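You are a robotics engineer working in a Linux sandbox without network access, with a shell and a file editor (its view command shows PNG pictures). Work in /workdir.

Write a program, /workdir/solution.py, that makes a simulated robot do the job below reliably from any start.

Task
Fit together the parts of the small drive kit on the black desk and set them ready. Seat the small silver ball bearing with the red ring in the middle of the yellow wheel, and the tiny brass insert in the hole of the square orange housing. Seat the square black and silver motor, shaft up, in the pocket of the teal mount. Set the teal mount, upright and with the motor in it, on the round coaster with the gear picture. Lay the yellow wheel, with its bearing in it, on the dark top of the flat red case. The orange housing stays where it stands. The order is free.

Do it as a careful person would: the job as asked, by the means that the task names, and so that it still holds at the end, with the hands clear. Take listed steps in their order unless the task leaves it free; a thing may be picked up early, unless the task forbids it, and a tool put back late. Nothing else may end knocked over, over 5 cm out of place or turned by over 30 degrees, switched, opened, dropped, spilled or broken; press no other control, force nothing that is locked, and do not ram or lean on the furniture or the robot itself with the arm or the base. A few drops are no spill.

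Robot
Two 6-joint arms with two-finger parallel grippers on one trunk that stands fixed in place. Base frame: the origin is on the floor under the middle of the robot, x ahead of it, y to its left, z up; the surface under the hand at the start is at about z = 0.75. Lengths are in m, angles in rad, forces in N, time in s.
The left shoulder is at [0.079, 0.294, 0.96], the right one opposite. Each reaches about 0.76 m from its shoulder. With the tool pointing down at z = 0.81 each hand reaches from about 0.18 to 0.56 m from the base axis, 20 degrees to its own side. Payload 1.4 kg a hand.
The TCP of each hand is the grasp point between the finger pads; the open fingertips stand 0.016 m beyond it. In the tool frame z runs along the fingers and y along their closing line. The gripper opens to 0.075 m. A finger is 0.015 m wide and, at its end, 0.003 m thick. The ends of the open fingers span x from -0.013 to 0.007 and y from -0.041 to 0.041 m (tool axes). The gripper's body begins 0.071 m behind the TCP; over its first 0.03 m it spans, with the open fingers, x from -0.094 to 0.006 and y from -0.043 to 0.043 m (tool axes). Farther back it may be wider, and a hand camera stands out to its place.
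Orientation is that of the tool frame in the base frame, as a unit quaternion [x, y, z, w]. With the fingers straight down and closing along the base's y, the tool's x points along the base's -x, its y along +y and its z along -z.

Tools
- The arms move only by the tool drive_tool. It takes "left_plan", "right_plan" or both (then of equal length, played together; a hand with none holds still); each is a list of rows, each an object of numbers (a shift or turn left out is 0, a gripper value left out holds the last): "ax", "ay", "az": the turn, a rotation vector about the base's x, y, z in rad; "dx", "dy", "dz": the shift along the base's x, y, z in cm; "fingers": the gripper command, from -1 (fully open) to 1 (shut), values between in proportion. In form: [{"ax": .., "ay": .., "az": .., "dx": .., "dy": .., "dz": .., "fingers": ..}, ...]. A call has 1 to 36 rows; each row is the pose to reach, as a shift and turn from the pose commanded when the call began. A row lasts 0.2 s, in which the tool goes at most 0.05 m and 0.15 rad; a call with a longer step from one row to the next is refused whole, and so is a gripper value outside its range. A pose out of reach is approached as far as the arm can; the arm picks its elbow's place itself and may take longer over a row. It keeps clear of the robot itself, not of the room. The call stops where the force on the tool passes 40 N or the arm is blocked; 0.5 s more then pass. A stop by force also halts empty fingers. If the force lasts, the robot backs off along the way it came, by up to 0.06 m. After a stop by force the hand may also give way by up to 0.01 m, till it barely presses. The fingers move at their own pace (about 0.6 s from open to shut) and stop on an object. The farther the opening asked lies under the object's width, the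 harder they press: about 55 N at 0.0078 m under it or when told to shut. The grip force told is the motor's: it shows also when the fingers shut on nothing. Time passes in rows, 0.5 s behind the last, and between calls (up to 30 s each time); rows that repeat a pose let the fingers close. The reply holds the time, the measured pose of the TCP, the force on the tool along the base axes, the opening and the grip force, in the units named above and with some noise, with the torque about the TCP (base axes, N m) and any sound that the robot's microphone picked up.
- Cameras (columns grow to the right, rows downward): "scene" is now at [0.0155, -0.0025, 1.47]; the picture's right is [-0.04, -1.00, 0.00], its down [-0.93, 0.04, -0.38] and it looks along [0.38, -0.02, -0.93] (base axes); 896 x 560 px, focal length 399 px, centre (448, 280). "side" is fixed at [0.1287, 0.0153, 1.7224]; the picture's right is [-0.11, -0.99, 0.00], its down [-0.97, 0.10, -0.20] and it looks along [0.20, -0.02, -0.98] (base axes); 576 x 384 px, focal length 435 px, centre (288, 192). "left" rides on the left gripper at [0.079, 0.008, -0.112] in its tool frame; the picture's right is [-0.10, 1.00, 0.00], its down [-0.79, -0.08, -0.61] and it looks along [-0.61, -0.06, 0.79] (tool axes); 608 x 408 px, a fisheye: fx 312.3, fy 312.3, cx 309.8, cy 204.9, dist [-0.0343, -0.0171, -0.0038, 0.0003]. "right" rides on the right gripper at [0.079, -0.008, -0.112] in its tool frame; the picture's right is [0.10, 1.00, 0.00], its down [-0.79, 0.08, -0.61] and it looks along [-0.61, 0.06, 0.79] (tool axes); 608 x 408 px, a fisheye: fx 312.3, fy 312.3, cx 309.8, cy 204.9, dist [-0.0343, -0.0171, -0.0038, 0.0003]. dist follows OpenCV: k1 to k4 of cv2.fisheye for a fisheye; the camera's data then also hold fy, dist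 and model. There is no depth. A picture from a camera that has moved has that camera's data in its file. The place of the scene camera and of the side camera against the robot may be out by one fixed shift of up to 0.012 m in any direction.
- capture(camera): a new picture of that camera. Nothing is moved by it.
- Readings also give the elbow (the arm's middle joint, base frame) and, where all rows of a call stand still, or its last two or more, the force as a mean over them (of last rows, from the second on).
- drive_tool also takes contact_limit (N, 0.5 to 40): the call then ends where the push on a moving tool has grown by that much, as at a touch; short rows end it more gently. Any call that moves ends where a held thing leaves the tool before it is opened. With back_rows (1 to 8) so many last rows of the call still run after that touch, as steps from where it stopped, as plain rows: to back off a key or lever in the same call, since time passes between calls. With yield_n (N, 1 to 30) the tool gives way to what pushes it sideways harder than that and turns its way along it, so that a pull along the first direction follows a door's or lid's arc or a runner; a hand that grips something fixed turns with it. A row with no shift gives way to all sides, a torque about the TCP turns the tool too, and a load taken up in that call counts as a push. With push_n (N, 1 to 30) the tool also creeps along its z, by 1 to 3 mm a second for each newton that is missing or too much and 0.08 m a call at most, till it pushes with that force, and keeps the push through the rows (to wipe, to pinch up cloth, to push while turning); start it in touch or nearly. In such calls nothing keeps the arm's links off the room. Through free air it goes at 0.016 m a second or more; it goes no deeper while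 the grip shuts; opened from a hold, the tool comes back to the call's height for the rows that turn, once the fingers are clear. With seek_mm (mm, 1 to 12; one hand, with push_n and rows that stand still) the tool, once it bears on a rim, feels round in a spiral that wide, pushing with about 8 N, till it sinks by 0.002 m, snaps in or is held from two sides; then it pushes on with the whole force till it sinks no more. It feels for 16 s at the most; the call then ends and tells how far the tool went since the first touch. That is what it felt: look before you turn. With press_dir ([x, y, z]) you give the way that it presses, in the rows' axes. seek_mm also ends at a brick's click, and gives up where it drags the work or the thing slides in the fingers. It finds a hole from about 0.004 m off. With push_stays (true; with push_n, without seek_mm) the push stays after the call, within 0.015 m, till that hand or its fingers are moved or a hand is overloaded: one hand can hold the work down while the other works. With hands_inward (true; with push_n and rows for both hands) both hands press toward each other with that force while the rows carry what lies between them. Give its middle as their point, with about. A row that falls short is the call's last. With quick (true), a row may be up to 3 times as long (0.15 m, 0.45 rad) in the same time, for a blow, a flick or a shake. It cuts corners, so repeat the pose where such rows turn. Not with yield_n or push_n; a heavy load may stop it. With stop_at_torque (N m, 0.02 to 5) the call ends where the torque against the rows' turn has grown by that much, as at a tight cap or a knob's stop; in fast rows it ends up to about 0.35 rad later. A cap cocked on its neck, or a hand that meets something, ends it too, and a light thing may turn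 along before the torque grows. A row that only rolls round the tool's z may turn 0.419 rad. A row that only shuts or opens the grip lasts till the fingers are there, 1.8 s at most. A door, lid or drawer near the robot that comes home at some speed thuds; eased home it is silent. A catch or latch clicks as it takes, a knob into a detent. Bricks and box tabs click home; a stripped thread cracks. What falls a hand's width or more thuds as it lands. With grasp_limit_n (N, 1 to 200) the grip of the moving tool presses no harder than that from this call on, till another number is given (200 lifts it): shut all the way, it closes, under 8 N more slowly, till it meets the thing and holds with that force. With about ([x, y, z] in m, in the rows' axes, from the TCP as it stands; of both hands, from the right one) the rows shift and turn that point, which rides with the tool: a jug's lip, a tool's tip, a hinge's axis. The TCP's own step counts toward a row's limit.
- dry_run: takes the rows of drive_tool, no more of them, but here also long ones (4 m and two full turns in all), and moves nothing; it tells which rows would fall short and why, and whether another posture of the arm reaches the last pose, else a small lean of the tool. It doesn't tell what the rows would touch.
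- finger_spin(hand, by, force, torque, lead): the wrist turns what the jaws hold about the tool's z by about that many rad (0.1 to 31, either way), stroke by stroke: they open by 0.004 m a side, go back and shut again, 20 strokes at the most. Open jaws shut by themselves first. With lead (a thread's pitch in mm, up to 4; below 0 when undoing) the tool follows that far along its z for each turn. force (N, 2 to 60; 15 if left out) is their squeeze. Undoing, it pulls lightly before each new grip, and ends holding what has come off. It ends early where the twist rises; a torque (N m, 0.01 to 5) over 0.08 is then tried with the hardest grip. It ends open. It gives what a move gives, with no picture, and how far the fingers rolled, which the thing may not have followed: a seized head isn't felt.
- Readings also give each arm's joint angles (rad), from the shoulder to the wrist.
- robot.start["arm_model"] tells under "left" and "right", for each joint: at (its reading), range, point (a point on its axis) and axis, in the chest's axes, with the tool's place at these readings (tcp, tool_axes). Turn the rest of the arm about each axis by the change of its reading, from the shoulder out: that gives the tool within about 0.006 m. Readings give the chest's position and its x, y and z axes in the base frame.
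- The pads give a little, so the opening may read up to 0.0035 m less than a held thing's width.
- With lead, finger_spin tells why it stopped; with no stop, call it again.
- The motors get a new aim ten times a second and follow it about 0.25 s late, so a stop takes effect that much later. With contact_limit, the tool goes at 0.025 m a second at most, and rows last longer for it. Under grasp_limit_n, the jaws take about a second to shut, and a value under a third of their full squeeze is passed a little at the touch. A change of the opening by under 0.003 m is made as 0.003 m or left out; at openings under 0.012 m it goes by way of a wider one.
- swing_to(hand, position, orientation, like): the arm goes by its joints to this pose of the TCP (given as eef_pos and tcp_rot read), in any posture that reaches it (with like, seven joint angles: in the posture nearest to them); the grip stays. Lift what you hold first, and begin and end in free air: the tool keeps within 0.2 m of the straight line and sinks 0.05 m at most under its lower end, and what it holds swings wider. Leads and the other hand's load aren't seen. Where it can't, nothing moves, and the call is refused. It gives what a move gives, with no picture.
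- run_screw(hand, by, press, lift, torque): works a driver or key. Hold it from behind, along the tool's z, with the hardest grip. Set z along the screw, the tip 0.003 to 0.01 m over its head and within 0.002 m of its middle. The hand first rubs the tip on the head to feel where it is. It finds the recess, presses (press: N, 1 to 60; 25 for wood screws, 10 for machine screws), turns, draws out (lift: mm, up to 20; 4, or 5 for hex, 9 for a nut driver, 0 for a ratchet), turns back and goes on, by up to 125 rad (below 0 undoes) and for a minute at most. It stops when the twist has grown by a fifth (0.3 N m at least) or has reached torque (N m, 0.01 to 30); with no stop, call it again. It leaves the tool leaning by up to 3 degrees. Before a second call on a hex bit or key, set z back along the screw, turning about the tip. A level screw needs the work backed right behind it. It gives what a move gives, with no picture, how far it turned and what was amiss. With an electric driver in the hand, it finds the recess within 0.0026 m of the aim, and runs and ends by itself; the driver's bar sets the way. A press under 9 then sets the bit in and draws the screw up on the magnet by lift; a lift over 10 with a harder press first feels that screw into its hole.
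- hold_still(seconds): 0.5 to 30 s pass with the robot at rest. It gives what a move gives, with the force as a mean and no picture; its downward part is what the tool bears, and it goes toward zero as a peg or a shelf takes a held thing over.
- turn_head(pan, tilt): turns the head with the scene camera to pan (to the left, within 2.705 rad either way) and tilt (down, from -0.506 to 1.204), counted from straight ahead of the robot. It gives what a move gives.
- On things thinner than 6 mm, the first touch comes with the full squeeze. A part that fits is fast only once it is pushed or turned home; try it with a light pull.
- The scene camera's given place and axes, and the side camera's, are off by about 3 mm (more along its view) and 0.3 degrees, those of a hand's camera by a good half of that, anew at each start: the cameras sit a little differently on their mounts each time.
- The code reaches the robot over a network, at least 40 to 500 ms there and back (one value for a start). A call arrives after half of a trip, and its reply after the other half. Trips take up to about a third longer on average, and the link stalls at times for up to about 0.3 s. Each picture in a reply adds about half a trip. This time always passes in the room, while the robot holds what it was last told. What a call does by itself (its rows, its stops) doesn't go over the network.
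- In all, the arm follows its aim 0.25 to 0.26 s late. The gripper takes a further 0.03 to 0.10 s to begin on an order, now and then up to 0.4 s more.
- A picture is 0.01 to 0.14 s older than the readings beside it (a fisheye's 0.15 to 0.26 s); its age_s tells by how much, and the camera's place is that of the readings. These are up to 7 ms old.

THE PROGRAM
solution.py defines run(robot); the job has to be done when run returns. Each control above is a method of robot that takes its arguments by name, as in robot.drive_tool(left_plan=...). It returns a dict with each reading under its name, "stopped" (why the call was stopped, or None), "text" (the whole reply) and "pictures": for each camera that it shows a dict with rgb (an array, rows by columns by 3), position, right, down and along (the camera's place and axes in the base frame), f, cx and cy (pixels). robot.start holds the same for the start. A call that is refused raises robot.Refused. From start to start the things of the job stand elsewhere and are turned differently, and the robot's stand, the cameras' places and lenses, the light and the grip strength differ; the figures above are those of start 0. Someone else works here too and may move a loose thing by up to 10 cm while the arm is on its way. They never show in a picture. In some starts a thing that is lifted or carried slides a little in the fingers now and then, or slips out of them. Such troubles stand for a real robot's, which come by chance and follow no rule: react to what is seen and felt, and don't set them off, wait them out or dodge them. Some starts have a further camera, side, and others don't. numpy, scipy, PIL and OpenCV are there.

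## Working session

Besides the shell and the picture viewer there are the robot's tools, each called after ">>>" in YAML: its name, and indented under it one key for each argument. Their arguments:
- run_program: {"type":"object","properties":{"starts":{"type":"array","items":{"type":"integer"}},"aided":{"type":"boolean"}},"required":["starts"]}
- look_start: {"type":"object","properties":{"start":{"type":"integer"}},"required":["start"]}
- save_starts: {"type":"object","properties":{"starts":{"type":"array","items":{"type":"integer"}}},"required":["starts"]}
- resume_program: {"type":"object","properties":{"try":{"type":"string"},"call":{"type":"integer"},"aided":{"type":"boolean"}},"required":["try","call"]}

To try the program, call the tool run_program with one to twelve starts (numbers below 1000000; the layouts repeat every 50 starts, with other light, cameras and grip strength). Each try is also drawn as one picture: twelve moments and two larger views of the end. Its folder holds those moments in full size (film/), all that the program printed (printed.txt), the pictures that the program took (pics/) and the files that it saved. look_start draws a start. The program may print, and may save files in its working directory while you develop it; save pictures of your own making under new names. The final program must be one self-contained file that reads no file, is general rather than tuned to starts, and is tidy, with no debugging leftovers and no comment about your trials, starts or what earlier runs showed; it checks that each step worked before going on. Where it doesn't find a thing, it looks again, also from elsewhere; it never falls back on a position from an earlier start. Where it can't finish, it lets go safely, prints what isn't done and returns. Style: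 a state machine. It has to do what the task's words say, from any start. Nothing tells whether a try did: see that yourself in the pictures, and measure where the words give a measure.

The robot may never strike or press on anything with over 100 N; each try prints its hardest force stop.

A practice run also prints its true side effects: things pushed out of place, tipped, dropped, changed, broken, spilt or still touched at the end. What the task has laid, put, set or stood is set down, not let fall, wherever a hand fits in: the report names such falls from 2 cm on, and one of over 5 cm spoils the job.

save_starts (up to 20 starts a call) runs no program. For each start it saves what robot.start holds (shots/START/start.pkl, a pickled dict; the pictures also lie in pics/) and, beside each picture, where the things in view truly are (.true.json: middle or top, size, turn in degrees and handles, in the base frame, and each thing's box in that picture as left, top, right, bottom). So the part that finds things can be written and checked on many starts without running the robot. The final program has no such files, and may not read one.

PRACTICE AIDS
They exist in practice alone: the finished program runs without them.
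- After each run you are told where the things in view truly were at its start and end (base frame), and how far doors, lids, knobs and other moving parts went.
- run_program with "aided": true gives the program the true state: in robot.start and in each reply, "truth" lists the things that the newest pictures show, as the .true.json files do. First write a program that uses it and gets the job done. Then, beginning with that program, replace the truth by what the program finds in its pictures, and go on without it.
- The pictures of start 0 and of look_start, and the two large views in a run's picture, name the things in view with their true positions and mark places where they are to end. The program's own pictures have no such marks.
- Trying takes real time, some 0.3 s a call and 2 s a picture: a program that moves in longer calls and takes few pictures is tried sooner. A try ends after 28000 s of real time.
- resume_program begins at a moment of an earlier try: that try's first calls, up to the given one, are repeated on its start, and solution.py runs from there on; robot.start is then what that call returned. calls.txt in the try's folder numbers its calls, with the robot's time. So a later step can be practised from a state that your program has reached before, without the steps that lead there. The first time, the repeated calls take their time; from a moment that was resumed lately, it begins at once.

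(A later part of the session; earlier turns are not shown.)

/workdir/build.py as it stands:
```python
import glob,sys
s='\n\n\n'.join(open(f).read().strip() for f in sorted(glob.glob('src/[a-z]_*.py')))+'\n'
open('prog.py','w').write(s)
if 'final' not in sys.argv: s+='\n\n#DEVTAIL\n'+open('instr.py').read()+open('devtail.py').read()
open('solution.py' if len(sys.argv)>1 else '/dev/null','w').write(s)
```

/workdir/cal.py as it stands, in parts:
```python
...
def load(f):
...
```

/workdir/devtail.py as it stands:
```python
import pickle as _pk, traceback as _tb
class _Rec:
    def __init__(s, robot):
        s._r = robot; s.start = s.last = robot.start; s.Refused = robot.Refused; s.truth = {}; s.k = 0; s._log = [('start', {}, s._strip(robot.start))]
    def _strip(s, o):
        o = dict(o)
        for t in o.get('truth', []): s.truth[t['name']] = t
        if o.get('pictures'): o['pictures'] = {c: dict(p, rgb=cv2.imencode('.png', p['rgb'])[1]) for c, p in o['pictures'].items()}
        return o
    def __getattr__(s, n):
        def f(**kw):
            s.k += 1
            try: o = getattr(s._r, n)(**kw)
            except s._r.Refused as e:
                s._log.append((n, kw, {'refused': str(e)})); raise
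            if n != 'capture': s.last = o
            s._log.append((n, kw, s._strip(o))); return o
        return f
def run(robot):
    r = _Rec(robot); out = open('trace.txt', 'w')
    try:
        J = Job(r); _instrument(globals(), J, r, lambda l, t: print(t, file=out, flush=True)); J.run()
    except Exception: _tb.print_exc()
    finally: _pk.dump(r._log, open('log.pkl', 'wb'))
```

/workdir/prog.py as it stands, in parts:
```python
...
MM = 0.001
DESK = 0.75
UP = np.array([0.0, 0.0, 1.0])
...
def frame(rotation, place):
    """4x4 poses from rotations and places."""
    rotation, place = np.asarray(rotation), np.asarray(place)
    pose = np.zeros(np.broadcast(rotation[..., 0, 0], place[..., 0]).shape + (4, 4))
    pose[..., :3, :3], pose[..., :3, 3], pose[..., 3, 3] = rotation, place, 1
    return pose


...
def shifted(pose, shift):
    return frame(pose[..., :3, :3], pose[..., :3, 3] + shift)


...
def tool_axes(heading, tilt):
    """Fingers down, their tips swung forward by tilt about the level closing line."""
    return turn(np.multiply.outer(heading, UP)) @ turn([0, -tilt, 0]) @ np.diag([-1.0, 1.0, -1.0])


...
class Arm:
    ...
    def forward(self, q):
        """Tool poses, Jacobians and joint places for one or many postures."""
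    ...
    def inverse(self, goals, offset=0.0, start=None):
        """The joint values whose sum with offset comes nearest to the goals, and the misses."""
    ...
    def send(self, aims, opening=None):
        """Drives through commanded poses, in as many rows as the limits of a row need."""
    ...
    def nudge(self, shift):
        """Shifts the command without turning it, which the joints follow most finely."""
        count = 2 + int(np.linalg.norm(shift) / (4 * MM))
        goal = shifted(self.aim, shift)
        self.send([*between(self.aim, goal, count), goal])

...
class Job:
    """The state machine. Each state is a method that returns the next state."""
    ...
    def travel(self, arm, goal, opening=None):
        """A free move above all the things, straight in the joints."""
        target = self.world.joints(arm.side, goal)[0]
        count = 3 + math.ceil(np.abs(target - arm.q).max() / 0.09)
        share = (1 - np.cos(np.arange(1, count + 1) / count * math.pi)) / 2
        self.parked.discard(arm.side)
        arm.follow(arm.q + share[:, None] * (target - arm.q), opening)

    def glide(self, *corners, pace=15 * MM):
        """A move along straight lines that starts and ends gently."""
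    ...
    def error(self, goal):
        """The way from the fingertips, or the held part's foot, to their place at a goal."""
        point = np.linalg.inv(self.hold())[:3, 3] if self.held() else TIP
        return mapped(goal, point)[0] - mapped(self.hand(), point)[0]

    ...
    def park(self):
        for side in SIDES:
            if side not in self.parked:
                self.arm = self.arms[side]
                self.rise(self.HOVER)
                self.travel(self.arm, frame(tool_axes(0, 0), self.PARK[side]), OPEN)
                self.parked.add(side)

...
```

>>> run_program:
  starts: [0,6]
  aided: true

```text
start 0: the program ran to its end; ended at 325 s after 259 calls; force stops 0; side effects: none; picture: runs/012_start0/film.png
truly, at the start (base frame, m): ball bearing middle [0.307, 0.181, 0.753], turned -134.0 degrees; idler wheel middle [0.394, 0.058, 0.758], turned -68.0 degrees; threaded insert middle [0.384, -0.027, 0.754], turned 162.0 degrees; sensor housing middle [0.429, 0.165, 0.762], turned -29.0 degrees; stepper motor middle [0.264, -0.134, 0.78], turned -129.0 degrees; motor mount middle [0.402, -0.131, 0.762], turned -97.0 degrees; coaster middle [0.5, -0.02, 0.754], turned 0.0 degrees; memory card case middle [0.54, 0.12, 0.76], turned 102.0 degrees; mouse mat middle [0.432, 0.42, 0.751], turned -48.0 degrees; computer mouse middle [0.47, 0.46, 0.771], turned -40.0 degrees; moon lamp middle [0.685, -0.135, 0.893], turned -60.0 degrees; marker pen middle [0.678, 0.077, 0.845], turned 0.0 degrees; marker pen middle [0.678, 0.043, 0.835], turned 0.0 degrees; marker pen middle [0.712, 0.077, 0.85], turned 0.0 degrees; upright monitor power button middle [0.72, 0.208, 0.809], slid to -0.0 (shut 0.0, open 0.002); pen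 cup middle [0.695, 0.06, 0.802], turned 0.0 degrees
truly, at the end (base frame, m): ball bearing middle [0.545, 0.121, 0.786], turned -89.0 degrees; idler wheel middle [0.544, 0.12, 0.778], turned -23.0 degrees; threaded insert middle [0.428, 0.167, 0.774], turned -153.0 degrees; sensor housing middle [0.429, 0.168, 0.762], turned -29.0 degrees; stepper motor middle [0.502, -0.018, 0.793], turned -150.0 degrees; motor mount middle [0.501, -0.019, 0.77], turned -60.0 degrees; coaster middle [0.5, -0.02, 0.754], turned 0.0 degrees; memory card case middle [0.54, 0.12, 0.76], turned 102.0 degrees; mouse mat middle [0.432, 0.42, 0.751], turned -48.0 degrees; computer mouse middle [0.47, 0.46, 0.771], turned -40.0 degrees; small printer print head middle [0.51, -0.505, 0.778], slid to 0.0 (shut -0.135, open 0.005); small printer arm middle [0.531, -0.51, 0.777], slid to -0.0003 (shut -0.112, open 0.08); keyboard enter key middle [0.242, 0.708, 0.772], slid to -0.0 (shut 0.0, open 0.002); keyboard escape key middle [0.268, 0.738, 0.772], slid to -0.0 (shut 0.0, open 0.002); wide monitor power button middle [0.597, 0.571, 0.924], slid to -0.0 (shut 0.0, open 0.002); round sign middle [0.45, -0.435, 0.626], turned -90.0 degrees
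truly, parts that move: upright monitor power button slides from 0 (shut) to 2 (open) mm: -0 at the start, -0 to -0 on the way, -0 at the end; wide monitor power button slides from 0 (shut) to 2 (open) mm: -0 at the start, -0 to -0 on the way, -0 at the end; keyboard space key slides from 0 (shut) to 2 (open) mm: -0 at the start, -0 to -0 on the way, -0 at the end; small printer print head slides from -135 (shut) to 5 (open) mm: 0 at the start, 0 to 0 on the way, 0 at the end; small printer arm slides from -112 (shut) to 80 (open) mm: -0.3 at the start, -0.3 to -0.3 on the way, -0.3 at the end; small printer bed slides from -10 (shut) to 120 (open) mm: -0 at the start, -0 to -0 on the way, -0 at the end; keyboard enter key slides from 0 (shut) to 2 (open) mm: -0 at the start, -0 to -0 on the way, -0 at the end; keyboard escape key slides from 0 (shut) to 2 (open) mm: -0 at the start, -0 to -0 on the way, -0 at the end
The kit is fitted together and set ready.

start 6: the program ran to its end; ended at 280 s after 236 calls; force stops 0; side effects: none; picture: runs/012_start6/film.png
truly, at the start (base frame, m): ball bearing middle [0.429, 0.172, 0.753], turned 110.0 degrees; idler wheel middle [0.295, 0.176, 0.758], turned -106.0 degrees; threaded insert middle [0.37, 0.093, 0.754], turned 73.0 degrees; sensor housing middle [0.293, 0.075, 0.762], turned -137.0 degrees; stepper motor middle [0.282, -0.188, 0.78], turned 147.0 degrees; motor mount middle [0.289, -0.078, 0.762], turned -101.0 degrees; coaster middle [0.42, -0.056, 0.754], turned 54.0 degrees; memory card case middle [0.535, 0.133, 0.76], turned 51.0 degrees; mouse mat middle [0.432, 0.42, 0.751], turned -48.0 degrees; computer mouse middle [0.47, 0.46, 0.771], turned -40.0 degrees; marker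 pen middle [0.678, 0.077, 0.845], turned 0.0 degrees; marker pen middle [0.678, 0.043, 0.835], turned 0.0 degrees; marker pen middle [0.712, 0.077, 0.85], turned 0.0 degrees; upright monitor power button middle [0.72, 0.208, 0.809], slid to -0.0 (shut 0.0, open 0.002); pen cup middle [0.695, 0.06, 0.802], turned 0.0 degrees; marker pen middle [0.712, 0.043, 0.84], turned 0.0 degrees
truly, at the end (base frame, m): ball bearing middle [0.539, 0.132, 0.786], turned 149.0 degrees; idler wheel middle [0.538, 0.132, 0.778], turned -52.0 degrees; threaded insert middle [0.294, 0.073, 0.774], turned 56.0 degrees; sensor housing middle [0.293, 0.074, 0.762], turned -137.0 degrees; stepper motor middle [0.421, -0.056, 0.793], turned 119.0 degrees; motor mount middle [0.421, -0.055, 0.77], turned -151.0 degrees; coaster middle [0.42, -0.056, 0.754], turned 54.0 degrees; memory card case middle [0.535, 0.133, 0.76], turned 51.0 degrees; mouse mat middle [0.432, 0.42, 0.751], turned -48.0 degrees; computer mouse middle [0.47, 0.46, 0.771], turned -40.0 degrees; small printer print head middle [0.51, -0.505, 0.778], slid to 0.0 (shut -0.135, open 0.005); keyboard enter key middle [0.242, 0.708, 0.772], slid to -0.0 (shut 0.0, open 0.002); small printer arm middle [0.531, -0.51, 0.777], slid to -0.0003 (shut -0.112, open 0.08); wide monitor power button middle [0.597, 0.571, 0.924], slid to -0.0 (shut 0.0, open 0.002); keyboard escape key middle [0.268, 0.738, 0.772], slid to -0.0 (shut 0.0, open 0.002); round sign middle [0.45, -0.435, 0.626], turned -90.0 degrees
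truly, parts that move: upright monitor power button slides from 0 (shut) to 2 (open) mm: -0 at the start, -0 to -0 on the way, -0 at the end; keyboard enter key slides from 0 (shut) to 2 (open) mm: -0 at the start, -0 to -0 on the way, -0 at the end; wide monitor power button slides from 0 (shut) to 2 (open) mm: -0 at the start, -0 to -0 on the way, -0 at the end; keyboard escape key slides from 0 (shut) to 2 (open) mm: -0 at the start, -0 to -0 on the way, -0 at the end; moon lamp power button slides from 0 (shut) to 2 (open) mm: -0 at the start, -0 to -0 on the way, -0 at the end; small printer print head slides from -135 (shut) to 5 (open) mm: 0 at the start, 0 to 0 on the way, 0 at the end; small printer arm slides from -112 (shut) to 80 (open) mm: -0.3 at the start, -0.3 to -0.3 on the way, -0.3 at the end; small printer bed slides from -10 (shut) to 120 (open) mm: -0 at the start, -0 to -0 on the way, -0 at the end
The kit is fitted together and set ready.
```

```bash
cd /workdir && cp -r src src_012 && cp prog.py good_012.py && grep -v "search\|grip" runs/012_start0/trace.txt | sed -n '14,135p' | cut -c1-190
```

```text
      10 follow n4 err [-1.1 -0.5 -0.8] went [-0.9 0.0 -23.9] F[1.4 -1.8 1.2] w 29.3
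   11 left coa whe cas !MOT ins | tip-p [0.8 0.2 15.8] fs [2.0 -2.5 0.5]
      12 nudge [-0.5 0.6 -11.8] went [-1.3 0.2 -10.9] F[-0.1 -1.0 0.6] w 29.3
      13 nudge [0.8 0.4 -0.9] went [-0.1 0.4 -1.6] F[-1.1 1.5 1.3] w 29.3
   14 left coa whe !MOT ins | tip-p [0.6 0.7 3.4] fs [2.0 -2.5 0.5]
[14 t=24 cpu=3] grasp insert
   16 left coa whe !MOT | p-h [143.4 -135.0 0.0] lean [0.0 -0.0] in [1.5 0.0 17.2] w 7.7 TRUE [143.6 -134.8 0.5]
      17 follow n5 err [-1.2 0.5 -2.7] went [-1.2 0.5 11.3] F[-1.3 0.1 -2.0] w 7.7
[17 t=28 cpu=3] carry insert
   18 left coa whe cas !MOT | p-h [143.3 -135.0 10.8] lean [0.5 0.1] in [1.5 0.0 17.2] w 7.7 TRUE [142.7 -134.3 10.5]
   19 scene mou mot
      20 follow n4 err [-0.7 0.2 -3.1] went [-0.8 0.2 25.6] F[0.1 -0.7 -1.7] w 7.7
      21 follow n24 err [0.7 -0.2 0.0] went [46.5 189.6 1.3] F[5.0 -2.4 -2.0] w 7.7
[21 t=36 cpu=3] align insert
   22 left coa mou whe hou ins | p-h [1.7 1.5 40.6] lean [-0.4 -0.1] in [2.1 0.0 17.3] w 7.7 TRUE [1.7 1.5 39.5]
      23 nudge [-2.0 -1.0 -10.3] went [-0.2 -0.6 -6.2] F[2.3 -1.6 -0.2] w 7.7
   24 left coa mou whe hou ins | p-h [2.2 1.4 34.7] lean [-1.0 0.0] in [2.1 -0.0 17.4] w 7.7 TRUE [2.7 1.7 34.5]
      25 nudge [-3.7 -1.4 -5.9] went [-4.1 -1.2 -6.2] F[3.7 -1.2 0.9] w 7.7
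   26 left coa mou whe hou ins | p-h [-1.0 1.4 28.5] lean [-0.8 -0.1] in [2.1 0.1 17.4] w 7.7 TRUE [-0.2 1.0 27.5]
      27 nudge [0.6 -1.6 -1.6] went [-0.1 -1.4 0.1] F[-0.6 0.8 0.3] w 7.7
   28 left coa mou whe hou ins | p-h [-0.5 0.8 28.5] lean [-0.9 -0.0] in [2.1 0.0 17.4] w 7.7 TRUE [-0.2 1.0 27.5]
      29 nudge [0.3 -0.9 -3.0] went [1.2 -0.8 -0.4] F[-1.6 0.3 1.1] w 7.7
   30 left coa mou whe hou ins | p-h [1.0 0.5 28.1] lean [-1.2 0.0] in [2.1 0.0 17.5] w 7.7 TRUE [1.0 0.2 27.5]
      31 nudge [-1.1 -0.3 -2.4] went [1.3 -1.3 -0.9] F[1.7 0.4 1.2] w 7.7
   32 left coa mou whe hou ins | p-h [2.9 -0.1 27.3] lean [-1.6 0.1] in [2.1 0.0 17.5] w 7.7 TRUE [3.2 -0.2 26.5]
      33 nudge [-2.8 0.8 -0.0] went [-5.1 0.5 -3.7] F[3.2 -0.3 0.2] w 7.7
   34 left coa mou whe hou ins | p-h [-2.0 -0.4 23.4] lean [-0.9 -0.0] in [2.1 0.0 17.5] w 7.7 TRUE [-1.9 -0.5 22.5]
[34 t=46 cpu=5] lower insert
      35 nudge [-0.0 -0.0 -2.5] went [-0.3 -0.1 -0.8] F[0.5 0.0 0.6] w 7.7
      36 nudge [-0.0 -0.0 -2.5] went [-0.1 -0.0 -1.5] F[0.6 -1.1 1.7] w 7.7
   37 left coa mou whe hou ins | p-h [-1.6 -0.5 21.3] lean [-1.1 0.0] in [2.0 0.0 17.5] w 7.7 TRUE [-1.0 -0.2 20.5]
[37 t=49 cpu=5] release insert
      38 nudge [-0.0 -0.0 -5.3] went [-0.4 -0.4 -0.2] F[-0.4 0.0 3.5] w 7.7
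      40 follow n5 err [-1.0 0.5 0.2] went [-1.0 0.5 20.1] F[-0.9 0.6 -1.8] w 20.7
[40 t=54 cpu=5] check insert
   41 left coa mou whe hou ins | p-h [-1.5 0.1 20.2] lean [1.0 -1.1] tip-p [-0.4 -3.7 21.0] TRUE [-0.7 -1.2 19.5]
      42 follow n5 err [0.1 -1.1 -0.4] went [-0.1 -1.1 42.7] F[0.7 0.5 -1.9] w 20.7
      43 follow n6 err [0.6 0.4 2.7] went [19.9 76.8 1.7] F[0.2 -0.6 -2.0] w 75.0
   44 left coa mou whe hou ins cas | p-h [-1.0 0.1 19.4] lean [1.1 -1.6] tip-p [-0.5 74.5 68.1] TRUE [-0.7 -1.2 19.5]
[44 t=58 cpu=5] survey insert
      45 follow n12 err [0.8 1.9 2.2] went [-197.0 170.0 126.7] F[3.6 1.0 1.7] w 75.0
   46 scene coa mou whe hou ins cas mot bea
[46 t=62 cpu=6] choose insert
[46 t=62 cpu=6] approach bearing left tilt 0 head -30 cost 0.17 -> wheel
      47 follow n14 err [0.3 -2.2 0.3] went [57.5 -231.3 -129.3] F[0.3 1.0 2.6] w 75.0
   48 left whe hou ins mot bea | tip-p [1.9 -0.4 84.7] fs [2.1 -2.5 0.3]
      50 follow n6 err [-0.5 -0.6 -0.2] went [-0.6 1.0 -46.5] F[0.6 -0.6 2.0] w 42.0
   51 left mou mot bea | tip-p [0.8 0.2 37.3] fs [2.1 -2.5 0.3]
      52 follow n4 err [0.2 -1.0 -1.4] went [-0.6 -0.8 -24.3] F[-0.7 -0.4 1.6] w 42.0
   53 left mou mot bea | tip-p [0.8 0.3 13.7] fs [2.1 -2.5 0.3]
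      54 nudge [-0.9 0.2 -10.3] went [-1.4 0.4 -9.1] F[-0.1 0.3 1.1] w 42.0
      55 nudge [0.6 -0.3 -1.2] went [-0.0 0.1 -0.9] F[-0.1 -0.2 0.7] w 42.0
   56 left mou mot bea | tip-p [0.0 0.3 3.7] fs [2.1 -2.5 0.3]
[56 t=75 cpu=6] grasp bearing
   58 left mou mot bea | p-h [-136.8 62.3 -0.1] lean [-0.0 -0.1] in [1.1 -0.2 19.5] w 20.4 TRUE [-137.2 62.1 0.5]
      59 follow n5 err [-0.1 -0.1 -0.1] went [-0.1 -0.1 14.0] F[0.5 -0.4 -2.2] w 20.4
[59 t=78 cpu=6] carry bearing
   60 left mou mot bea | p-h [-136.5 62.5 13.9] lean [0.2 0.0] in [1.1 -0.2 19.5] w 20.4 TRUE [-136.3 62.9 13.5]
   61 scene coa mou whe cas mot
      62 follow n4 err [-0.4 -0.3 0.7] went [-0.5 -0.2 18.8] F[-0.3 0.0 -2.8] w 20.4
      63 nudge [0.0 0.0 -2.6] went [1.1 -0.4 -0.5] F[1.2 0.8 -1.3] w 20.4
      64 nudge [-0.0 0.0 -2.1] went [1.3 -0.4 -0.3] F[-0.1 0.5 -0.7] w 20.4
      65 follow n13 err [-0.3 2.1 0.6] went [85.3 -116.5 -0.6] F[-4.4 4.5 1.4] w 20.4
[65 t=87 cpu=7] align bearing
   66 left mou whe hou ins cas bea | p-h [-0.7 3.7 28.6] lean [0.1 -0.2] in [1.1 -0.2 19.4] w 20.4 TRUE [-1.2 4.0 29.5]
      67 nudge [-1.2 -3.5 -5.1] went [-2.0 -3.0 -4.2] F[-4.2 2.6 0.7] w 20.4
   68 left mou whe hou ins cas bea | p-h [-0.5 0.6 24.3] lean [0.4 -0.2] in [1.2 -0.2 19.4] w 20.4 TRUE [-1.4 0.4 25.5]
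      69 nudge [0.1 -0.7 -5.0] went [-1.2 -2.0 -3.9] F[-1.4 1.2 0.2] w 20.4
   70 left mou whe hou ins cas bea | p-h [-0.0 -1.3 20.5] lean [0.5 -0.4] in [1.2 -0.2 19.3] w 20.4 TRUE [-0.4 -1.4 21.5]
      71 nudge [0.7 1.1 -2.0] went [-0.2 -0.4 -2.7] F[-3.4 2.1 0.9] w 20.4
   72 left mou whe hou ins cas bea | p-h [0.4 -1.3 18.1] lean [0.5 -0.5] in [1.3 -0.2 19.2] w 20.4 TRUE [-0.4 -1.4 19.5]
      73 nudge [0.3 2.2 -0.0] went [1.3 -0.5 -1.3] F[1.4 -0.9 0.6] w 20.4
   74 left mou whe hou ins cas bea | p-h [1.6 -1.3 16.7] lean [0.1 -0.6] in [1.3 -0.2 19.2] w 20.4 TRUE [1.0 -1.7 17.5]
[74 t=94 cpu=8] lower bearing
      75 nudge [-0.0 -0.0 -2.8] went [-1.0 -0.1 -1.4] F[0.3 0.5 0.8] w 20.4
      76 nudge [-0.0 -0.0 -2.5] went [0.5 -0.3 -0.2] F[-0.6 0.9 2.5] w 20.4
      77 nudge [-0.0 -0.0 -2.5] went [-0.0 0.0 -0.1] F[-1.9 0.8 2.5] w 20.4
   78 left mou whe hou ins cas bea | p-h [1.9 -1.3 15.1] lean [-0.2 -0.6] in [1.3 -0.1 19.1] w 20.4 TRUE [1.9 -1.2 15.5]
      79 nudge [-0.7 1.4 -0.7] went [-0.1 0.4 -0.2] F[4.1 -2.3 3.0] w 20.4
   80 left mou whe hou ins cas bea | p-h [1.9 -1.3 15.1] lean [-0.2 -0.6] in [1.4 -0.1 19.1] w 20.4 TRUE [1.9 -1.2 15.5]
      81 nudge [-0.7 1.4 -0.7] went [-0.7 0.1 -0.1] F[4.5 -3.3 4.3] w 20.4
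   82 left mou whe hou ins cas bea | p-h [1.9 -1.3 15.2] lean [-0.3 -0.6] in [1.4 -0.1 19.0] w 20.4 TRUE [1.9 -1.2 15.5]
      83 nudge [-0.7 1.5 -0.7] went [-0.7 0.1 -0.1] F[5.3 -4.4 4.9] w 20.4
   84 left mou whe hou ins cas bea | p-h [1.8 -1.3 15.4] lean [-0.6 -0.5] in [1.4 -0.1 19.0] w 20.4 TRUE [1.9 -1.2 15.5]
      85 nudge [-0.6 1.5 -0.7] went [-0.9 0.0 -0.2] F[3.6 -2.8 4.0] w 20.4
   86 left mou whe hou ins cas bea | p-h [1.8 -1.3 15.4] lean [-1.2 -0.5] in [1.4 -0.1 18.9] w 20.4 TRUE [1.9 -1.2 15.5]
      87 nudge [-0.6 1.5 -0.7] went [-0.7 0.0 -0.1] F[4.9 -3.9 5.2] w 20.4
   88 left mou whe hou ins cas bea | p-h [1.7 -1.3 15.4] lean [-1.2 -0.5] in [1.5 -0.1 18.9] w 20.4 TRUE [1.9 -1.2 15.5]
      89 nudge [-0.6 1.5 -0.7] went [-0.7 0.1 -0.2] F[3.4 -2.8 5.6] w 20.4
   90 left mou whe hou ins cas bea | p-h [1.7 -1.4 15.3] lean [-1.6 -0.2] in [1.5 -0.1 18.9] w 20.4 TRUE [1.0 -1.7 15.5]
      91 wiggle [5.0] went [-0.5 1.1 0.2] F[4.0 -3.2 4.8] w 20.4
   92 left mou whe hou ins cas bea | p-h [1.6 -1.3 15.4] lean [-1.5 0.1] in [1.5 -0.1 18.8] w 20.4 TRUE [0.5 -0.9 15.5]
      93 follow n4 err [-0.6 -0.1 -0.2] went [-1.3 1.7 14.5] F[-1.7 -0.3 -1.9] w 20.4
[93 t=115 cpu=9] align bearing
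   94 left mou whe hou ins cas bea | p-h [-0.2 0.1 28.8] lean [0.1 0.0] in [1.5 -0.1 18.8] w 20.4 TRUE [-1.4 0.4 28.5]
      95 nudge [0.0 -0.0 -7.7] went [3.3 -2.0 -1.2] F[2.7 -2.2 0.1] w 20.4
   96 left mou whe hou ins cas bea | p-h [4.2 0.1 27.8] lean [-0.9 0.2] in [1.5 -0.1 18.8] w 20.4 TRUE [3.6 -0.2 28.5]
      97 nudge [-3.7 2.0 -3.5] went [-6.3 3.0 -7.5] F[0.7 -0.9 -0.5] w 20.4
   98 left mou whe hou ins cas bea | p-h [-2.0 0.9 20.1] lean [-0.3 0.1] in [1.5 -0.1 18.8] w 20.4 TRUE [-2.7 0.7 20.5]
      99 nudge [1.3 -1.7 -0.0] went [-1.1 -0.7 0.1] F[-1.2 1.2 -0.7] w 20.4
   100 left mou whe hou ins cas bea | p-h [-1.9 0.9 20.2] lean [-0.3 0.1] in [1.5 -0.1 18.8] w 20.4 TRUE [-2.7 0.7 20.5]
      101 nudge [2.1 -2.9 -0.0] went [3.3 -4.0 4.0] F[-3.1 2.7 -0.4] w 20.4
   102 left mou whe hou ins cas bea | p-h [3.8 0.3 24.4] lean [-1.1 0.2] in [1.5 -0.1 18.8] w 20.4 TRUE [3.1 0.6 24.5]
      103 nudge [-3.5 1.7 -0.7] went [-2.6 0.9 -2.0] F[1.9 -1.8 0.2] w 20.4
   104 left mou whe hou ins cas bea | p-h [1.4 0.5 22.0] lean [-0.8 0.1] in [1.5 -0.1 18.8] w 20.4 TRUE [0.9 0.5 22.5]
      105 nudge [-1.5 0.3 -3.0] went [-2.5 1.3 -3.8] F[-0.5 1.0 -0.2] w 20.4
   106 left mou whe hou ins cas bea | p-h [-0.7 0.7 18.1] lean [-0.7 0.1] in [1.5 -0.1 18.8] w 20.4 TRUE [-1.4 0.4 18.5]
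      107 nudge [0.2 -0.9 -0.2] went [-1.0 -0.2 -0.1] F[1.4 -0.9 -0.3] w 20.4
   108 left mou whe hou ins cas bea | p-h [-0.7 0.7 18.1] lean [-0.7 0.1] in [1.5 -0.1 18.7] w 20.4 TRUE [-1.4 0.4 18.5]
      109 nudge [0.4 -1.6 -0.2] went [-1.0 -0.4 -0.2] F[0.2 -0.5 -0.6] w 20.4
   110 left mou whe hou ins cas bea | p-h [-0.6 0.4 18.1] lean [-0.7 0.1] in [1.5 -0.1 18.7] w 20.4 TRUE [-1.4 0.4 18.5]
      111 nudge [0.4 -1.1 -0.6] went [-0.9 -0.6 0.3] F[-3.3 2.3 -0.4] w 20.4
   112 left mou whe hou ins cas bea | p-h [-0.5 -0.2 18.3] lean [-0.8 0.1] in [1.5 -0.1 18.7] w 20.4 TRUE [-1.4 0.4 18.5]
[112 t=130 cpu=11] lower bearing
      113 nudge [-0.0 -0.0 -4.4] went [-0.1 -1.6 -0.4] F[-3.7 3.4 0.1] w 20.4
   114 left mou whe hou ins cas bea | p-h [0.8 -1.2 18.1] lean [-1.0 0.1] in [1.5 -0.1 18.7] w 20.4 TRUE [0.5 -0.9 18.5]
      115 nudge [-0.1 1.6 -0.7] went [0.5 -0.3 -0.2] F[-1.5 0.3 1.0] w 20.4
   116 left mou whe hou ins cas bea | p-h [2.1 -1.3 17.8] lean [-1.4 0.2] in [1.6 -0.1 18.7] w 20.4 TRUE [1.9 -1.2 18.5]
      117 nudge [-0.8 1.4 -0.7] went [-0.1 0.1 0.0] F[1.2 -0.6 0.6] w 20.4
   118 left mou whe hou ins cas bea | p-h [2.5 -1.3 17.7] lean [-1.5 0.2] in [1.6 -0.1 18.7] w 20.4 TRUE [1.9 -1.2 17.5]
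      119 nudge [-0.8 1.4 -0.7] went [-2.0 1.6 -1.9] F[3.0 -2.3 1.0] w 20.4
   120 left mou whe hou ins cas bea | p-h [0.6 -1.1 15.5] lean [-1.3 0.1] in [1.6 -0.1 18.7] w 20.4 TRUE [-0.4 -1.4 15.5]
```

View /workdir/runs/012_start0/film.png

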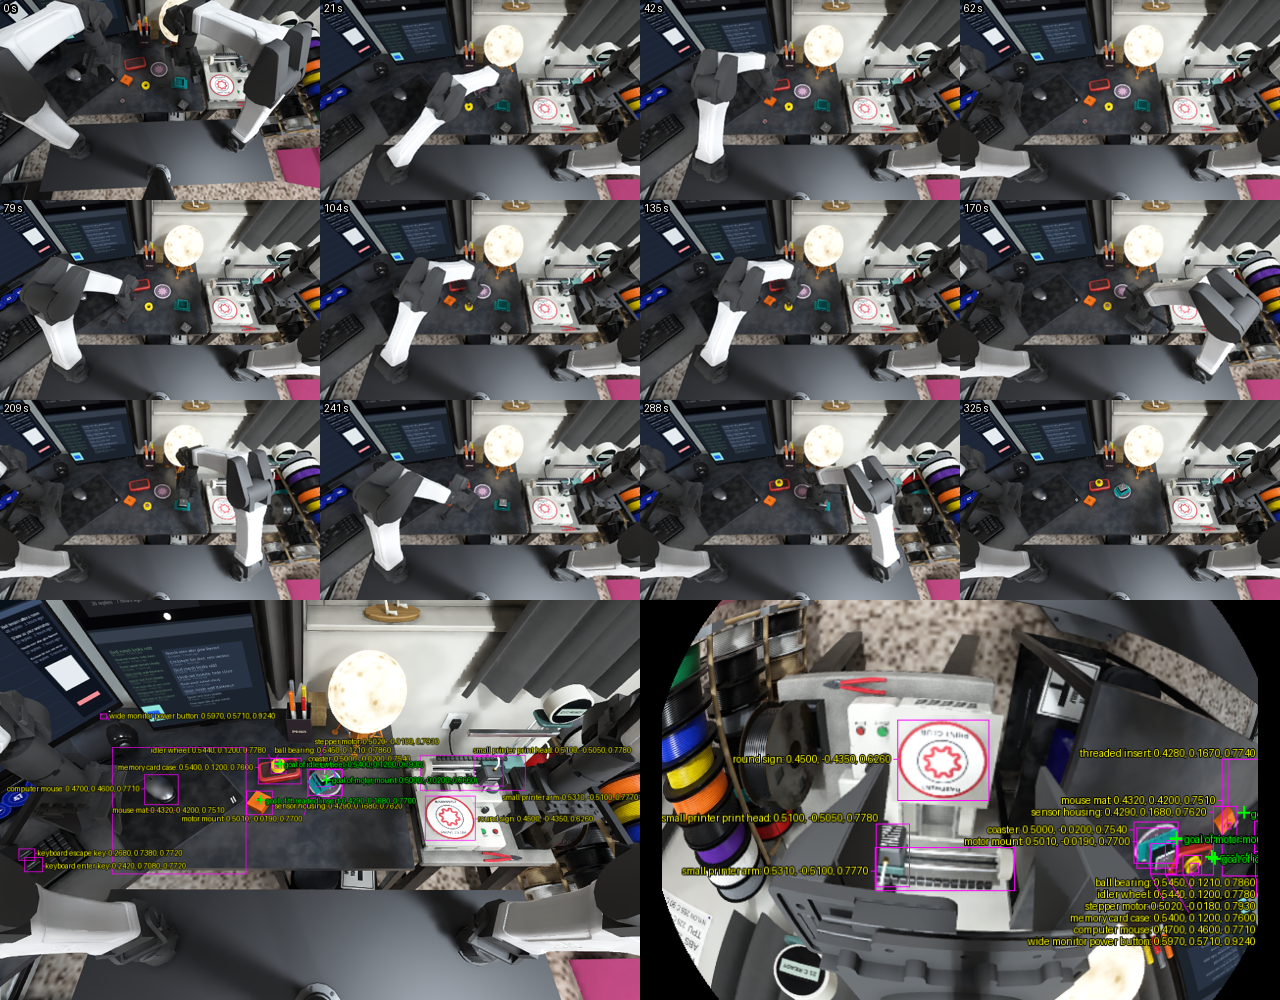

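```bash
cd /workdir && cat exp.sh; cat > x3.py <<'EOF'
def run(robot):
    import pickle
    J=Job(robot); rng=np.random.default_rng(1); out=[]
    J.park()
    for side,x,y,hd,tl in (('left',.40,.08,-.5,0),('left',.52,.1,-.3,.35),('right',.30,-.1,.9,0),('right',.45,-.02,.4,.14)):
        J.park(); J.arm=arm=J.arms[side]
        P=frame(tool_axes(hd,tl),(x,y,DESK+.10)); J.travel(arm,shifted(P,.03*UP),.02)
        for rep in range(8):
            for var in 'ABCDE':
                G=shifted(P,np.r_[rng.normal(0,.0007,2),0]); e=lambda: J.error(G); tr=[]
                J.glide(shifted(G,10*MM*UP)); tr.append(-e())
                if var=='A': J.glide(G); tr.append(-e())
                if var=='E': J.glide(G,pace=2*MM); tr.append(-e())
                if var=='B':
                    J.glide(shifted(G,4*MM*UP)); tr.append(-e()); J.glide(G); tr.append(-e())
                if var=='C':
                    J.glide(shifted(G,4*MM*UP)); tr.append(-e()); arm.nudge(np.r_[e()[:2],-4*MM]); tr.append(-e())
                if var=='D':
                    J.glide(shifted(G,4*MM*UP)); tr.append(-e()); arm.nudge(np.r_[0,0,-4*MM]); tr.append(-e())
                d=np.array([x-.06,y-(.3 if side=='left' else -.3),0]); d/=np.linalg.norm(d); R=np.array([d,np.cross(UP,d),UP])
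                out.append((side,x,var,np.array(tr)@R.T*1000))
    pickle.dump(out,open('x3.pkl','wb'))
EOF
python build.py; cat prog.py x3.py > solution.py
```

```text
#!/bin/bash
# exp.sh FILE: solution.py = prog.py + experiment + logging tail
python build.py; cat prog.py $1 devtail.py > solution.py
```

>>> run_program:
  starts: [0]
  aided: true

```text
start 0: the program ran to its end; ended at 667 s after 425 calls; force stops 0; side effects: none; picture: runs/013_start0/film.png
truly, at the start (base frame, m): ball bearing middle [0.307, 0.181, 0.753], turned -134.0 degrees; idler wheel middle [0.394, 0.058, 0.758], turned -68.0 degrees; threaded insert middle [0.384, -0.027, 0.754], turned 162.0 degrees; sensor housing middle [0.429, 0.165, 0.762], turned -29.0 degrees; stepper motor middle [0.264, -0.134, 0.78], turned -129.0 degrees; motor mount middle [0.402, -0.131, 0.762], turned -97.0 degrees; coaster middle [0.5, -0.02, 0.754], turned 0.0 degrees; memory card case middle [0.54, 0.12, 0.76], turned 102.0 degrees; mouse mat middle [0.432, 0.42, 0.751], turned -48.0 degrees; computer mouse middle [0.47, 0.46, 0.771], turned -40.0 degrees; moon lamp middle [0.685, -0.135, 0.893], turned -60.0 degrees; marker pen middle [0.678, 0.077, 0.845], turned 0.0 degrees; marker pen middle [0.678, 0.043, 0.835], turned 0.0 degrees; marker pen middle [0.712, 0.077, 0.85], turned 0.0 degrees; upright monitor power button middle [0.72, 0.208, 0.809], slid to -0.0 (shut 0.0, open 0.002); pen cup middle [0.695, 0.06, 0.802], turned 0.0 degrees
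truly, at the end (base frame, m): ball bearing middle [0.307, 0.181, 0.753], turned -134.0 degrees; idler wheel middle [0.394, 0.058, 0.758], turned -68.0 degrees; threaded insert middle [0.384, -0.027, 0.754], turned 162.0 degrees; sensor housing middle [0.429, 0.165, 0.762], turned -29.0 degrees; stepper motor middle [0.264, -0.134, 0.78], turned -129.0 degrees; motor mount middle [0.402, -0.131, 0.762], turned -97.0 degrees; coaster middle [0.5, -0.02, 0.754], turned 0.0 degrees; memory card case middle [0.54, 0.12, 0.76], turned 102.0 degrees; moon lamp power button middle [0.638, -0.162, 0.806], slid to -0.0 (shut 0.0, open 0.002); marker pen middle [0.678, 0.043, 0.835], turned 0.0 degrees; marker pen middle [0.678, 0.077, 0.845], turned 0.0 degrees; pen cup middle [0.695, 0.06, 0.802], turned 0.0 degrees; moon lamp middle [0.685, -0.135, 0.893], turned -60.0 degrees; marker pen middle [0.712, 0.043, 0.84], turned 0.0 degrees; marker pen middle [0.712, 0.077, 0.85], turned 0.0 degrees; mouse mat middle [0.432, 0.42, 0.751], turned -48.0 degrees
truly, parts that move: upright monitor power button slides from 0 (shut) to 2 (open) mm: -0 at the start, -0 to -0 on the way, -0 at the end; wide monitor power button slides from 0 (shut) to 2 (open) mm: -0 at the start, -0 to -0 on the way, -0 at the end; keyboard space key slides from 0 (shut) to 2 (open) mm: -0 at the start, -0 to -0 on the way, -0 at the end; small printer print head slides from -135 (shut) to 5 (open) mm: 0 at the start, 0 to 0 on the way, 0 at the end; small printer arm slides from -112 (shut) to 80 (open) mm: -0.3 at the start, -0.3 to -0.3 on the way, -0.3 at the end; small printer bed slides from -10 (shut) to 120 (open) mm: -0 at the start, -0 to -0 on the way, -0 at the end; moon lamp power button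 slides from 0 (shut) to 2 (open) mm: -0 at the start, -0 to -0 on the way, -0 at the end
```

```bash
cd /workdir && cp good_012.py solution.py; python - <<'EOF'
import pickle,numpy as np
np.set_printoptions(precision=1,suppress=True,linewidth=200)
O=pickle.load(open('runs/013_start0/x3.pkl','rb'))
for key in sorted({o[:2] for o in O}):
    print(key)
    for v in 'AEBCD':
        T=np.array([o[3] for o in O if o[:2]==key and o[2]==v]); e=T[:,-1]
        print(' ',v,'mean',e.mean(0),'sd',e.std(0),'rad',e[:,0],'tan',e[:,1], ('step2 sd',(T[:,2]-T[:,1]).std(0)) if T.shape[1]>2 else '')
for v in 'AEBCD':
    e=np.array([o[3][-1] for o in O if o[2]==v]); r=np.hypot(e[:,0],e[:,1]); print(v,np.median(r).round(2),(r<.85).mean(),(r<1.2).mean())
EOF
```

```text
('left', 0.4)
  A mean [1.1 0.3 1.6] sd [1.3 0.3 1.7] rad [-1.9  1.4  1.   1.2  1.1  1.6  1.9  2.7] tan [ 0.4 -0.1  0.2 -0.2  0.1  1.   0.3  0.3] 
  E mean [0.5 0.  1.1] sd [0.6 0.5 0.9] rad [ 0.7  0.5  0.5  1.5  0.4 -0.9  0.3  0.6] tan [-0.1  0.4  0.1  0.3  0.   0.6 -0.4 -1. ] 
  B mean [0.2 0.1 0.2] sd [0.5 0.5 0.8] rad [ 1.1 -0.3  0.2 -0.1  0.8  0.8  0.1 -0.6] tan [ 0.3 -0.5  0.1 -0.8  0.6  0.5  0.4  0.2] ('step2 sd', array([1. , 0.9, 1.1]))
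  C mean [ 0.3 -0.2  1.7] sd [0.9 0.4 1.2] rad [ 1.2  0.7 -0.9  1.5  0.5 -0.9 -0.3  0.8] tan [-0.1 -0.3 -0.2 -0.5 -1.   0.3  0.3  0.3] ('step2 sd', array([1.5, 0.3, 1.4]))
  D mean [1.1 0.1 1.9] sd [0.6 0.4 1.3] rad [0.3 1.6 0.1 1.9 1.6 1.1 0.5 1.5] tan [ 0.2  0.7  0.4 -0.5  0.1 -0.2 -0.1 -0.1] ('step2 sd', array([0.4, 0.3, 1.2]))
('left', 0.52)
  A mean [ 1.1 -0.4  1.9] sd [0.3 0.8 1.3] rad [1.4 0.8 0.7 0.6 1.4 1.2 1.5 1.1] tan [ 0.  -0.9 -0.  -0.9 -0.4 -1.1  1.4 -1. ] 
  E mean [ 0.8 -0.2  2.7] sd [0.3 0.5 1.1] rad [0.6 0.9 0.6 0.7 1.1 0.2 1.  0.9] tan [-0.4  1.   0.  -0.8 -0.7 -0.5 -0.4  0.1] 
  B mean [0.1 0.1 0.5] sd [1.  0.7 1.1] rad [-0.1  1.3 -1.3  0.2 -0.3  1.5 -0.9  0.8] tan [ 1.4  0.1 -0.8  1.1 -0.3 -0.3 -0.4 -0.2] ('step2 sd', array([2.3, 1.1, 1.7]))
  C mean [-0.3  0.3  1.3] sd [0.8 0.3 1.1] rad [-0.5 -0.5 -0.5 -1.6  0.   1.3 -1.1  0.5] tan [ 0.2 -0.1  0.4  0.6  0.2  0.5 -0.1  0.4] ('step2 sd', array([1.4, 0.4, 1.2]))
  D mean [ 1.2 -0.4  3.5] sd [0.5 0.5 0.8] rad [2.5 1.  1.1 1.3 1.3 0.5 1.  1.3] tan [-0.9 -0.8 -0.8  0.5 -0.2 -0.4  0.2 -1. ] ('step2 sd', array([0.7, 0.2, 0.9]))
('right', 0.3)
  A mean [0.5 0.  1. ] sd [0.4 0.4 0.9] rad [-0.1  0.3  1.3  0.6  0.3  1.   0.2  0.7] tan [ 0.2 -0.4 -0.1  0.8 -0.1 -0.3  0.1  0.2] 
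  E mean [-0.2  0.2  0. ] sd [0.4 0.6 0.8] rad [-0.  -0.4  0.5 -0.2 -1.2 -0.   0.  -0.1] tan [ 0.4  0.9 -0.3 -0.1  0.7 -0.6  1.2 -0.3] 
  B mean [ 0.   0.1 -0.2] sd [0.5 0.3 0.5] rad [ 1.2  0.  -0.7  0.1 -0.2 -0.3 -0.5  0.2] tan [ 0.1  0.4 -0.1  0.6  0.1 -0.3 -0.1  0.3] ('step2 sd', array([1.2, 0.6, 1. ]))
  C mean [-0.1 -0.3  0.2] sd [0.8 0.5 0.4] rad [ 0.6  1.3 -1.1  0.1 -1.   0.1 -1.   0.1] tan [-0.1 -0.1 -0.5 -0.9 -1.1  0.4 -0.1  0.1] ('step2 sd', array([1.5, 0.4, 0.6]))
  D mean [0.1 0.3 0.9] sd [0.5 0.3 1.1] rad [ 0.4 -0.8  0.1  0.1 -0.2 -0.3  0.2  1.2] tan [0.1 0.1 0.8 0.4 0.2 0.3 0.1 0.6] ('step2 sd', array([0.7, 0.3, 1.1]))
('right', 0.45)
  A mean [-0.1  0.1  0.6] sd [0.7 0.5 1.8] rad [-0.5  0.8 -0.4 -0.9  0.3 -1.1  0.4  0.3] tan [ 0.7  0.9 -0.5  0.3  0.1 -0.5  0.1 -0.3] 
  E mean [0.  0.2 0.7] sd [0.9 0.4 2. ] rad [-0.  -1.1 -1.   0.7 -1.1  0.9  0.8  1.1] tan [-0.2  0.5  0.3 -0.1  0.4  0.6  0.3 -0.6] 
  B mean [-0.4 -0.3 -0.1] sd [0.8 0.6 1.2] rad [-0.6 -0.4 -1.2  0.2  0.8 -1.8  0.4 -0.2] tan [ 0.5  0.1 -0.6 -0.4 -0.5 -1.5  0.5 -0.1] ('step2 sd', array([1.3, 1.1, 2.4]))
  C mean [-0.3  0.   0. ] sd [0.6 0.4 0.8] rad [ 0.7  0.5 -0.7 -1.4 -0.4 -0.3  0.1 -0.6] tan [ 0.4  0.8  0.  -0.2  0.1 -0.4 -0.2 -0.4] ('step2 sd', array([1. , 0.6, 1.8]))
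  D mean [-0.5 -0.1 -0.4] sd [0.8 0.4 2.3] rad [ 0.6 -0.5  0.3 -1.8 -1.  -0.3 -0.1 -1.3] tan [-0.3 -0.   0.3  0.6  0.   0.2 -1.  -0.2] ('step2 sd', array([1.1, 0.4, 2. ]))
A 1.07 0.3125 0.59375
E 0.91 0.46875 0.84375
B 0.71 0.59375 0.8125
C 0.82 0.53125 0.75
D 0.99 0.46875 0.59375
```

```bash
cd /workdir && cat x1.py x2.py j6.py | cut -c1-220
```

```text
def run(robot):
    A={s:Arm(robot,s) for s in SIDES}; a=A['left']
    A['right'].send([frame(tool_axes(0,0),[.25,-.42,.98])])
    p0=np.array([0.385,0.02,0.86]); h=math.atan2(p0[1]-.3,p0[0]-.06); Rh=turn(h*UP)
    G=frame(tool_axes(h,0),p0)
    a.send([G,G])
    def at(v): 
        v=np.array(v)*1e-3
        return frame(turn(Rh@v[3:])@G[:3,:3],p0+Rh@v[:3])
    def degauss():
        q=a.inverse(G,start=a.q)[0]; P=[]
        for k in range(16):
            s=(-1)**k*(1-k/16); P+= [at([5*s,5*s,-8*s,0,0,0])]*2
        a.send(P+[G]*3)
    def still(v,n=5): a.send([at(v)]); a.send([at(v)]*n)
    tri=lambda n:list(range(1,n+1))+list(range(n-1,-n-1,-1))+list(range(-n+1,1))
    for ax,st,n in ((0,.3,8),(4,1.5,8),(2,1,5),(1,.5,5),(3,2,5)):
        degauss()
        for k in tri(n):
            v=np.zeros(6); v[ax]=k*st; a.send([at(v)]*6)
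    for v in ([0,0,0,0,10,0],[0,0,0,0,30,0],[3,0,0,0,0,0]):
        degauss(); a.send([at(v)])
        for k in range(5): a.send([at(v)]*4)

def run(robot):
    A={s:Arm(robot,s) for s in SIDES}; a=A['left']
    p0=np.array([0.47,0.3,0.87]); h=0; Rh=turn(h*UP)
    G=frame(tool_axes(h,0),p0)
    a.send([G]*4)
    def at(v): 
        v=np.array(v)*1e-3
        return frame(turn(Rh@v[3:])@G[:3,:3],p0+Rh@v[:3])
    tri=lambda n:list(range(1,n+1))+list(range(n-1,-n-1,-1))+list(range(-n+1,1))
    for ax,st,n in ((0,.25,12),(4,1.5,14)):
        for k in tri(n):
            v=np.zeros(6); v[ax]=k*st; a.send([at(v)]*7)
from joints import *
import glob
for d in sorted(glob.glob('runs/005_*'))+['runs/007_start0','runs/007_start6']:
    rows={'left':[],'right':[]}
    if '005' in d:
        L=pickle.load(open(d+'/log.pkl','rb')); r=R(); r.start=L[0]['o']; A={s:Arm(r,s) for s in SIDES}
        for e in L:
            if e['kind']=='go':
                a=A[e['h']]; q0=a.q; a.read(e['o']); qc=a.inverse(frame(e['R'],e['p']),start=a.q)[0]; rows[e['h']].append((a.q-q0,qc-a.q))
        del L
    else:
        for m in moves(d): rows[m['s']].append((m['q']-m['q0'],m['qc'][-1]-m['q']))
    for s in rows:
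        D=np.array(rows[s]); t=''
        for j in range(6):
            for sg in (1,-1):
                x=D[D[:,0,j]*sg>.025,1,j]*1e3
                t+=' %5.1f(%3.1f)'%(np.median(x),x.std()) if len(x) else '     -     '
            t+=' |'
        print(d[5:].ljust(12),s[0],t)
```

```bash
cd /workdir && cat > x4.py <<'EOF'
def run(robot):
    import pickle
    J=Job(robot); out=[]
    J.park()
    for side,x,y,hd,tl in (('left',.40,.08,-.5,0),('right',.52,-.1,.3,.35)):
        J.park(); J.arm=arm=J.arms[side]
        P=frame(tool_axes(hd,tl),(x,y,DESK+.10)); J.travel(arm,shifted(P,.03*UP),.02)
        d=np.array([x-.06,y-(.3 if side=='left' else -.3),0]); d/=np.linalg.norm(d); R=np.array([d,np.cross(UP,d),UP])
        for var in 'PQR':
            for r,t in [(0,0)]*5+[(.3*k,0) for k in range(1,7)]+[(0,.3*k) for k in range(1,7)]:
                G=shifted(P,np.array([r,t,0])@R*MM)
                q0=arm.inverse(G,start=arm.q)[0]; q1=arm.inverse(shifted(G,12*MM*UP),start=arm.q)[0]
                sg=np.where(np.abs(q0-q1)>.003,np.sign(q0-q1),1); q1=q0-sg*np.maximum(np.abs(q0-q1),.008)
                up=arm.forward(q1-sg*arm.FRICTION)[0]
                n={'P':4,'Q':4,'R':1}[var]
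                qs=[q1+(q0-q1)*k/n+sg*arm.FRICTION for k in range(1,n+1)]
                if var=='Q': qs=qs+[qs[-1]-[0,0,0,0,0,sg[5]*.03],qs[-1]]
                qs=qs+[qs[-1]]
                arm.send([up,up,up,*arm.forward(np.array(qs))[0]])
                out.append((side,var,r,t,-J.error(P)@R.T*1000,(arm.q-q0)*1000))
    pickle.dump(out,open('x4.pkl','wb'))
EOF
cat prog.py x4.py > solution.py
```

```text
(no output)
```

>>> run_program:
  starts: [0]
  aided: true

```text
start 0: the program ran to its end; ended at 241 s after 107 calls; force stops 0; side effects: none; picture: runs/014_start0/film.png
truly, at the start (base frame, m): ball bearing middle [0.307, 0.181, 0.753], turned -134.0 degrees; idler wheel middle [0.394, 0.058, 0.758], turned -68.0 degrees; threaded insert middle [0.384, -0.027, 0.754], turned 162.0 degrees; sensor housing middle [0.429, 0.165, 0.762], turned -29.0 degrees; stepper motor middle [0.264, -0.134, 0.78], turned -129.0 degrees; motor mount middle [0.402, -0.131, 0.762], turned -97.0 degrees; coaster middle [0.5, -0.02, 0.754], turned 0.0 degrees; memory card case middle [0.54, 0.12, 0.76], turned 102.0 degrees; mouse mat middle [0.432, 0.42, 0.751], turned -48.0 degrees; computer mouse middle [0.47, 0.46, 0.771], turned -40.0 degrees; moon lamp middle [0.685, -0.135, 0.893], turned -60.0 degrees; marker pen middle [0.678, 0.077, 0.845], turned 0.0 degrees; marker pen middle [0.678, 0.043, 0.835], turned 0.0 degrees; marker pen middle [0.712, 0.077, 0.85], turned 0.0 degrees; upright monitor power button middle [0.72, 0.208, 0.809], slid to -0.0 (shut 0.0, open 0.002); pen cup middle [0.695, 0.06, 0.802], turned 0.0 degrees
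truly, at the end (base frame, m): ball bearing middle [0.307, 0.181, 0.753], turned -134.0 degrees; idler wheel middle [0.394, 0.058, 0.758], turned -68.0 degrees; threaded insert middle [0.384, -0.027, 0.754], turned 162.0 degrees; sensor housing middle [0.429, 0.165, 0.762], turned -29.0 degrees; stepper motor middle [0.264, -0.134, 0.78], turned -129.0 degrees; motor mount middle [0.402, -0.131, 0.762], turned -97.0 degrees; coaster middle [0.5, -0.02, 0.754], turned 0.0 degrees; memory card case middle [0.54, 0.12, 0.76], turned 102.0 degrees; moon lamp power button middle [0.66, -0.144, 0.806], slid to -0.0 (shut 0.0, open 0.002); moon lamp middle [0.71, -0.125, 0.893], turned -69.0 degrees; marker pen middle [0.678, 0.043, 0.835], turned 0.0 degrees; marker pen middle [0.678, 0.077, 0.845], turned 0.0 degrees; marker pen middle [0.712, 0.043, 0.84], turned 0.0 degrees; pen cup middle [0.695, 0.06, 0.802], turned 0.0 degrees; marker pen middle [0.712, 0.077, 0.85], turned 0.0 degrees; wooden block middle [0.77, 0.005, 0.792], turned 0.0 degrees
truly, parts that move: upright monitor power button slides from 0 (shut) to 2 (open) mm: -0 at the start, -0 to -0 on the way, -0 at the end; wide monitor power button slides from 0 (shut) to 2 (open) mm: -0 at the start, -0 to -0 on the way, -0 at the end; keyboard space key slides from 0 (shut) to 2 (open) mm: -0 at the start, -0 to -0 on the way, -0 at the end; small printer print head slides from -135 (shut) to 5 (open) mm: 0 at the start, 0 to 0 on the way, 0 at the end; small printer arm slides from -112 (shut) to 80 (open) mm: -0.3 at the start, -0.3 to -0.3 on the way, -0.3 at the end; small printer bed slides from -10 (shut) to 120 (open) mm: -0 at the start, -0 to -0 on the way, -0 at the end; moon lamp power button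 slides from 0 (shut) to 2 (open) mm: -0 at the start, -0 to -0 on the way, -0 at the end
```

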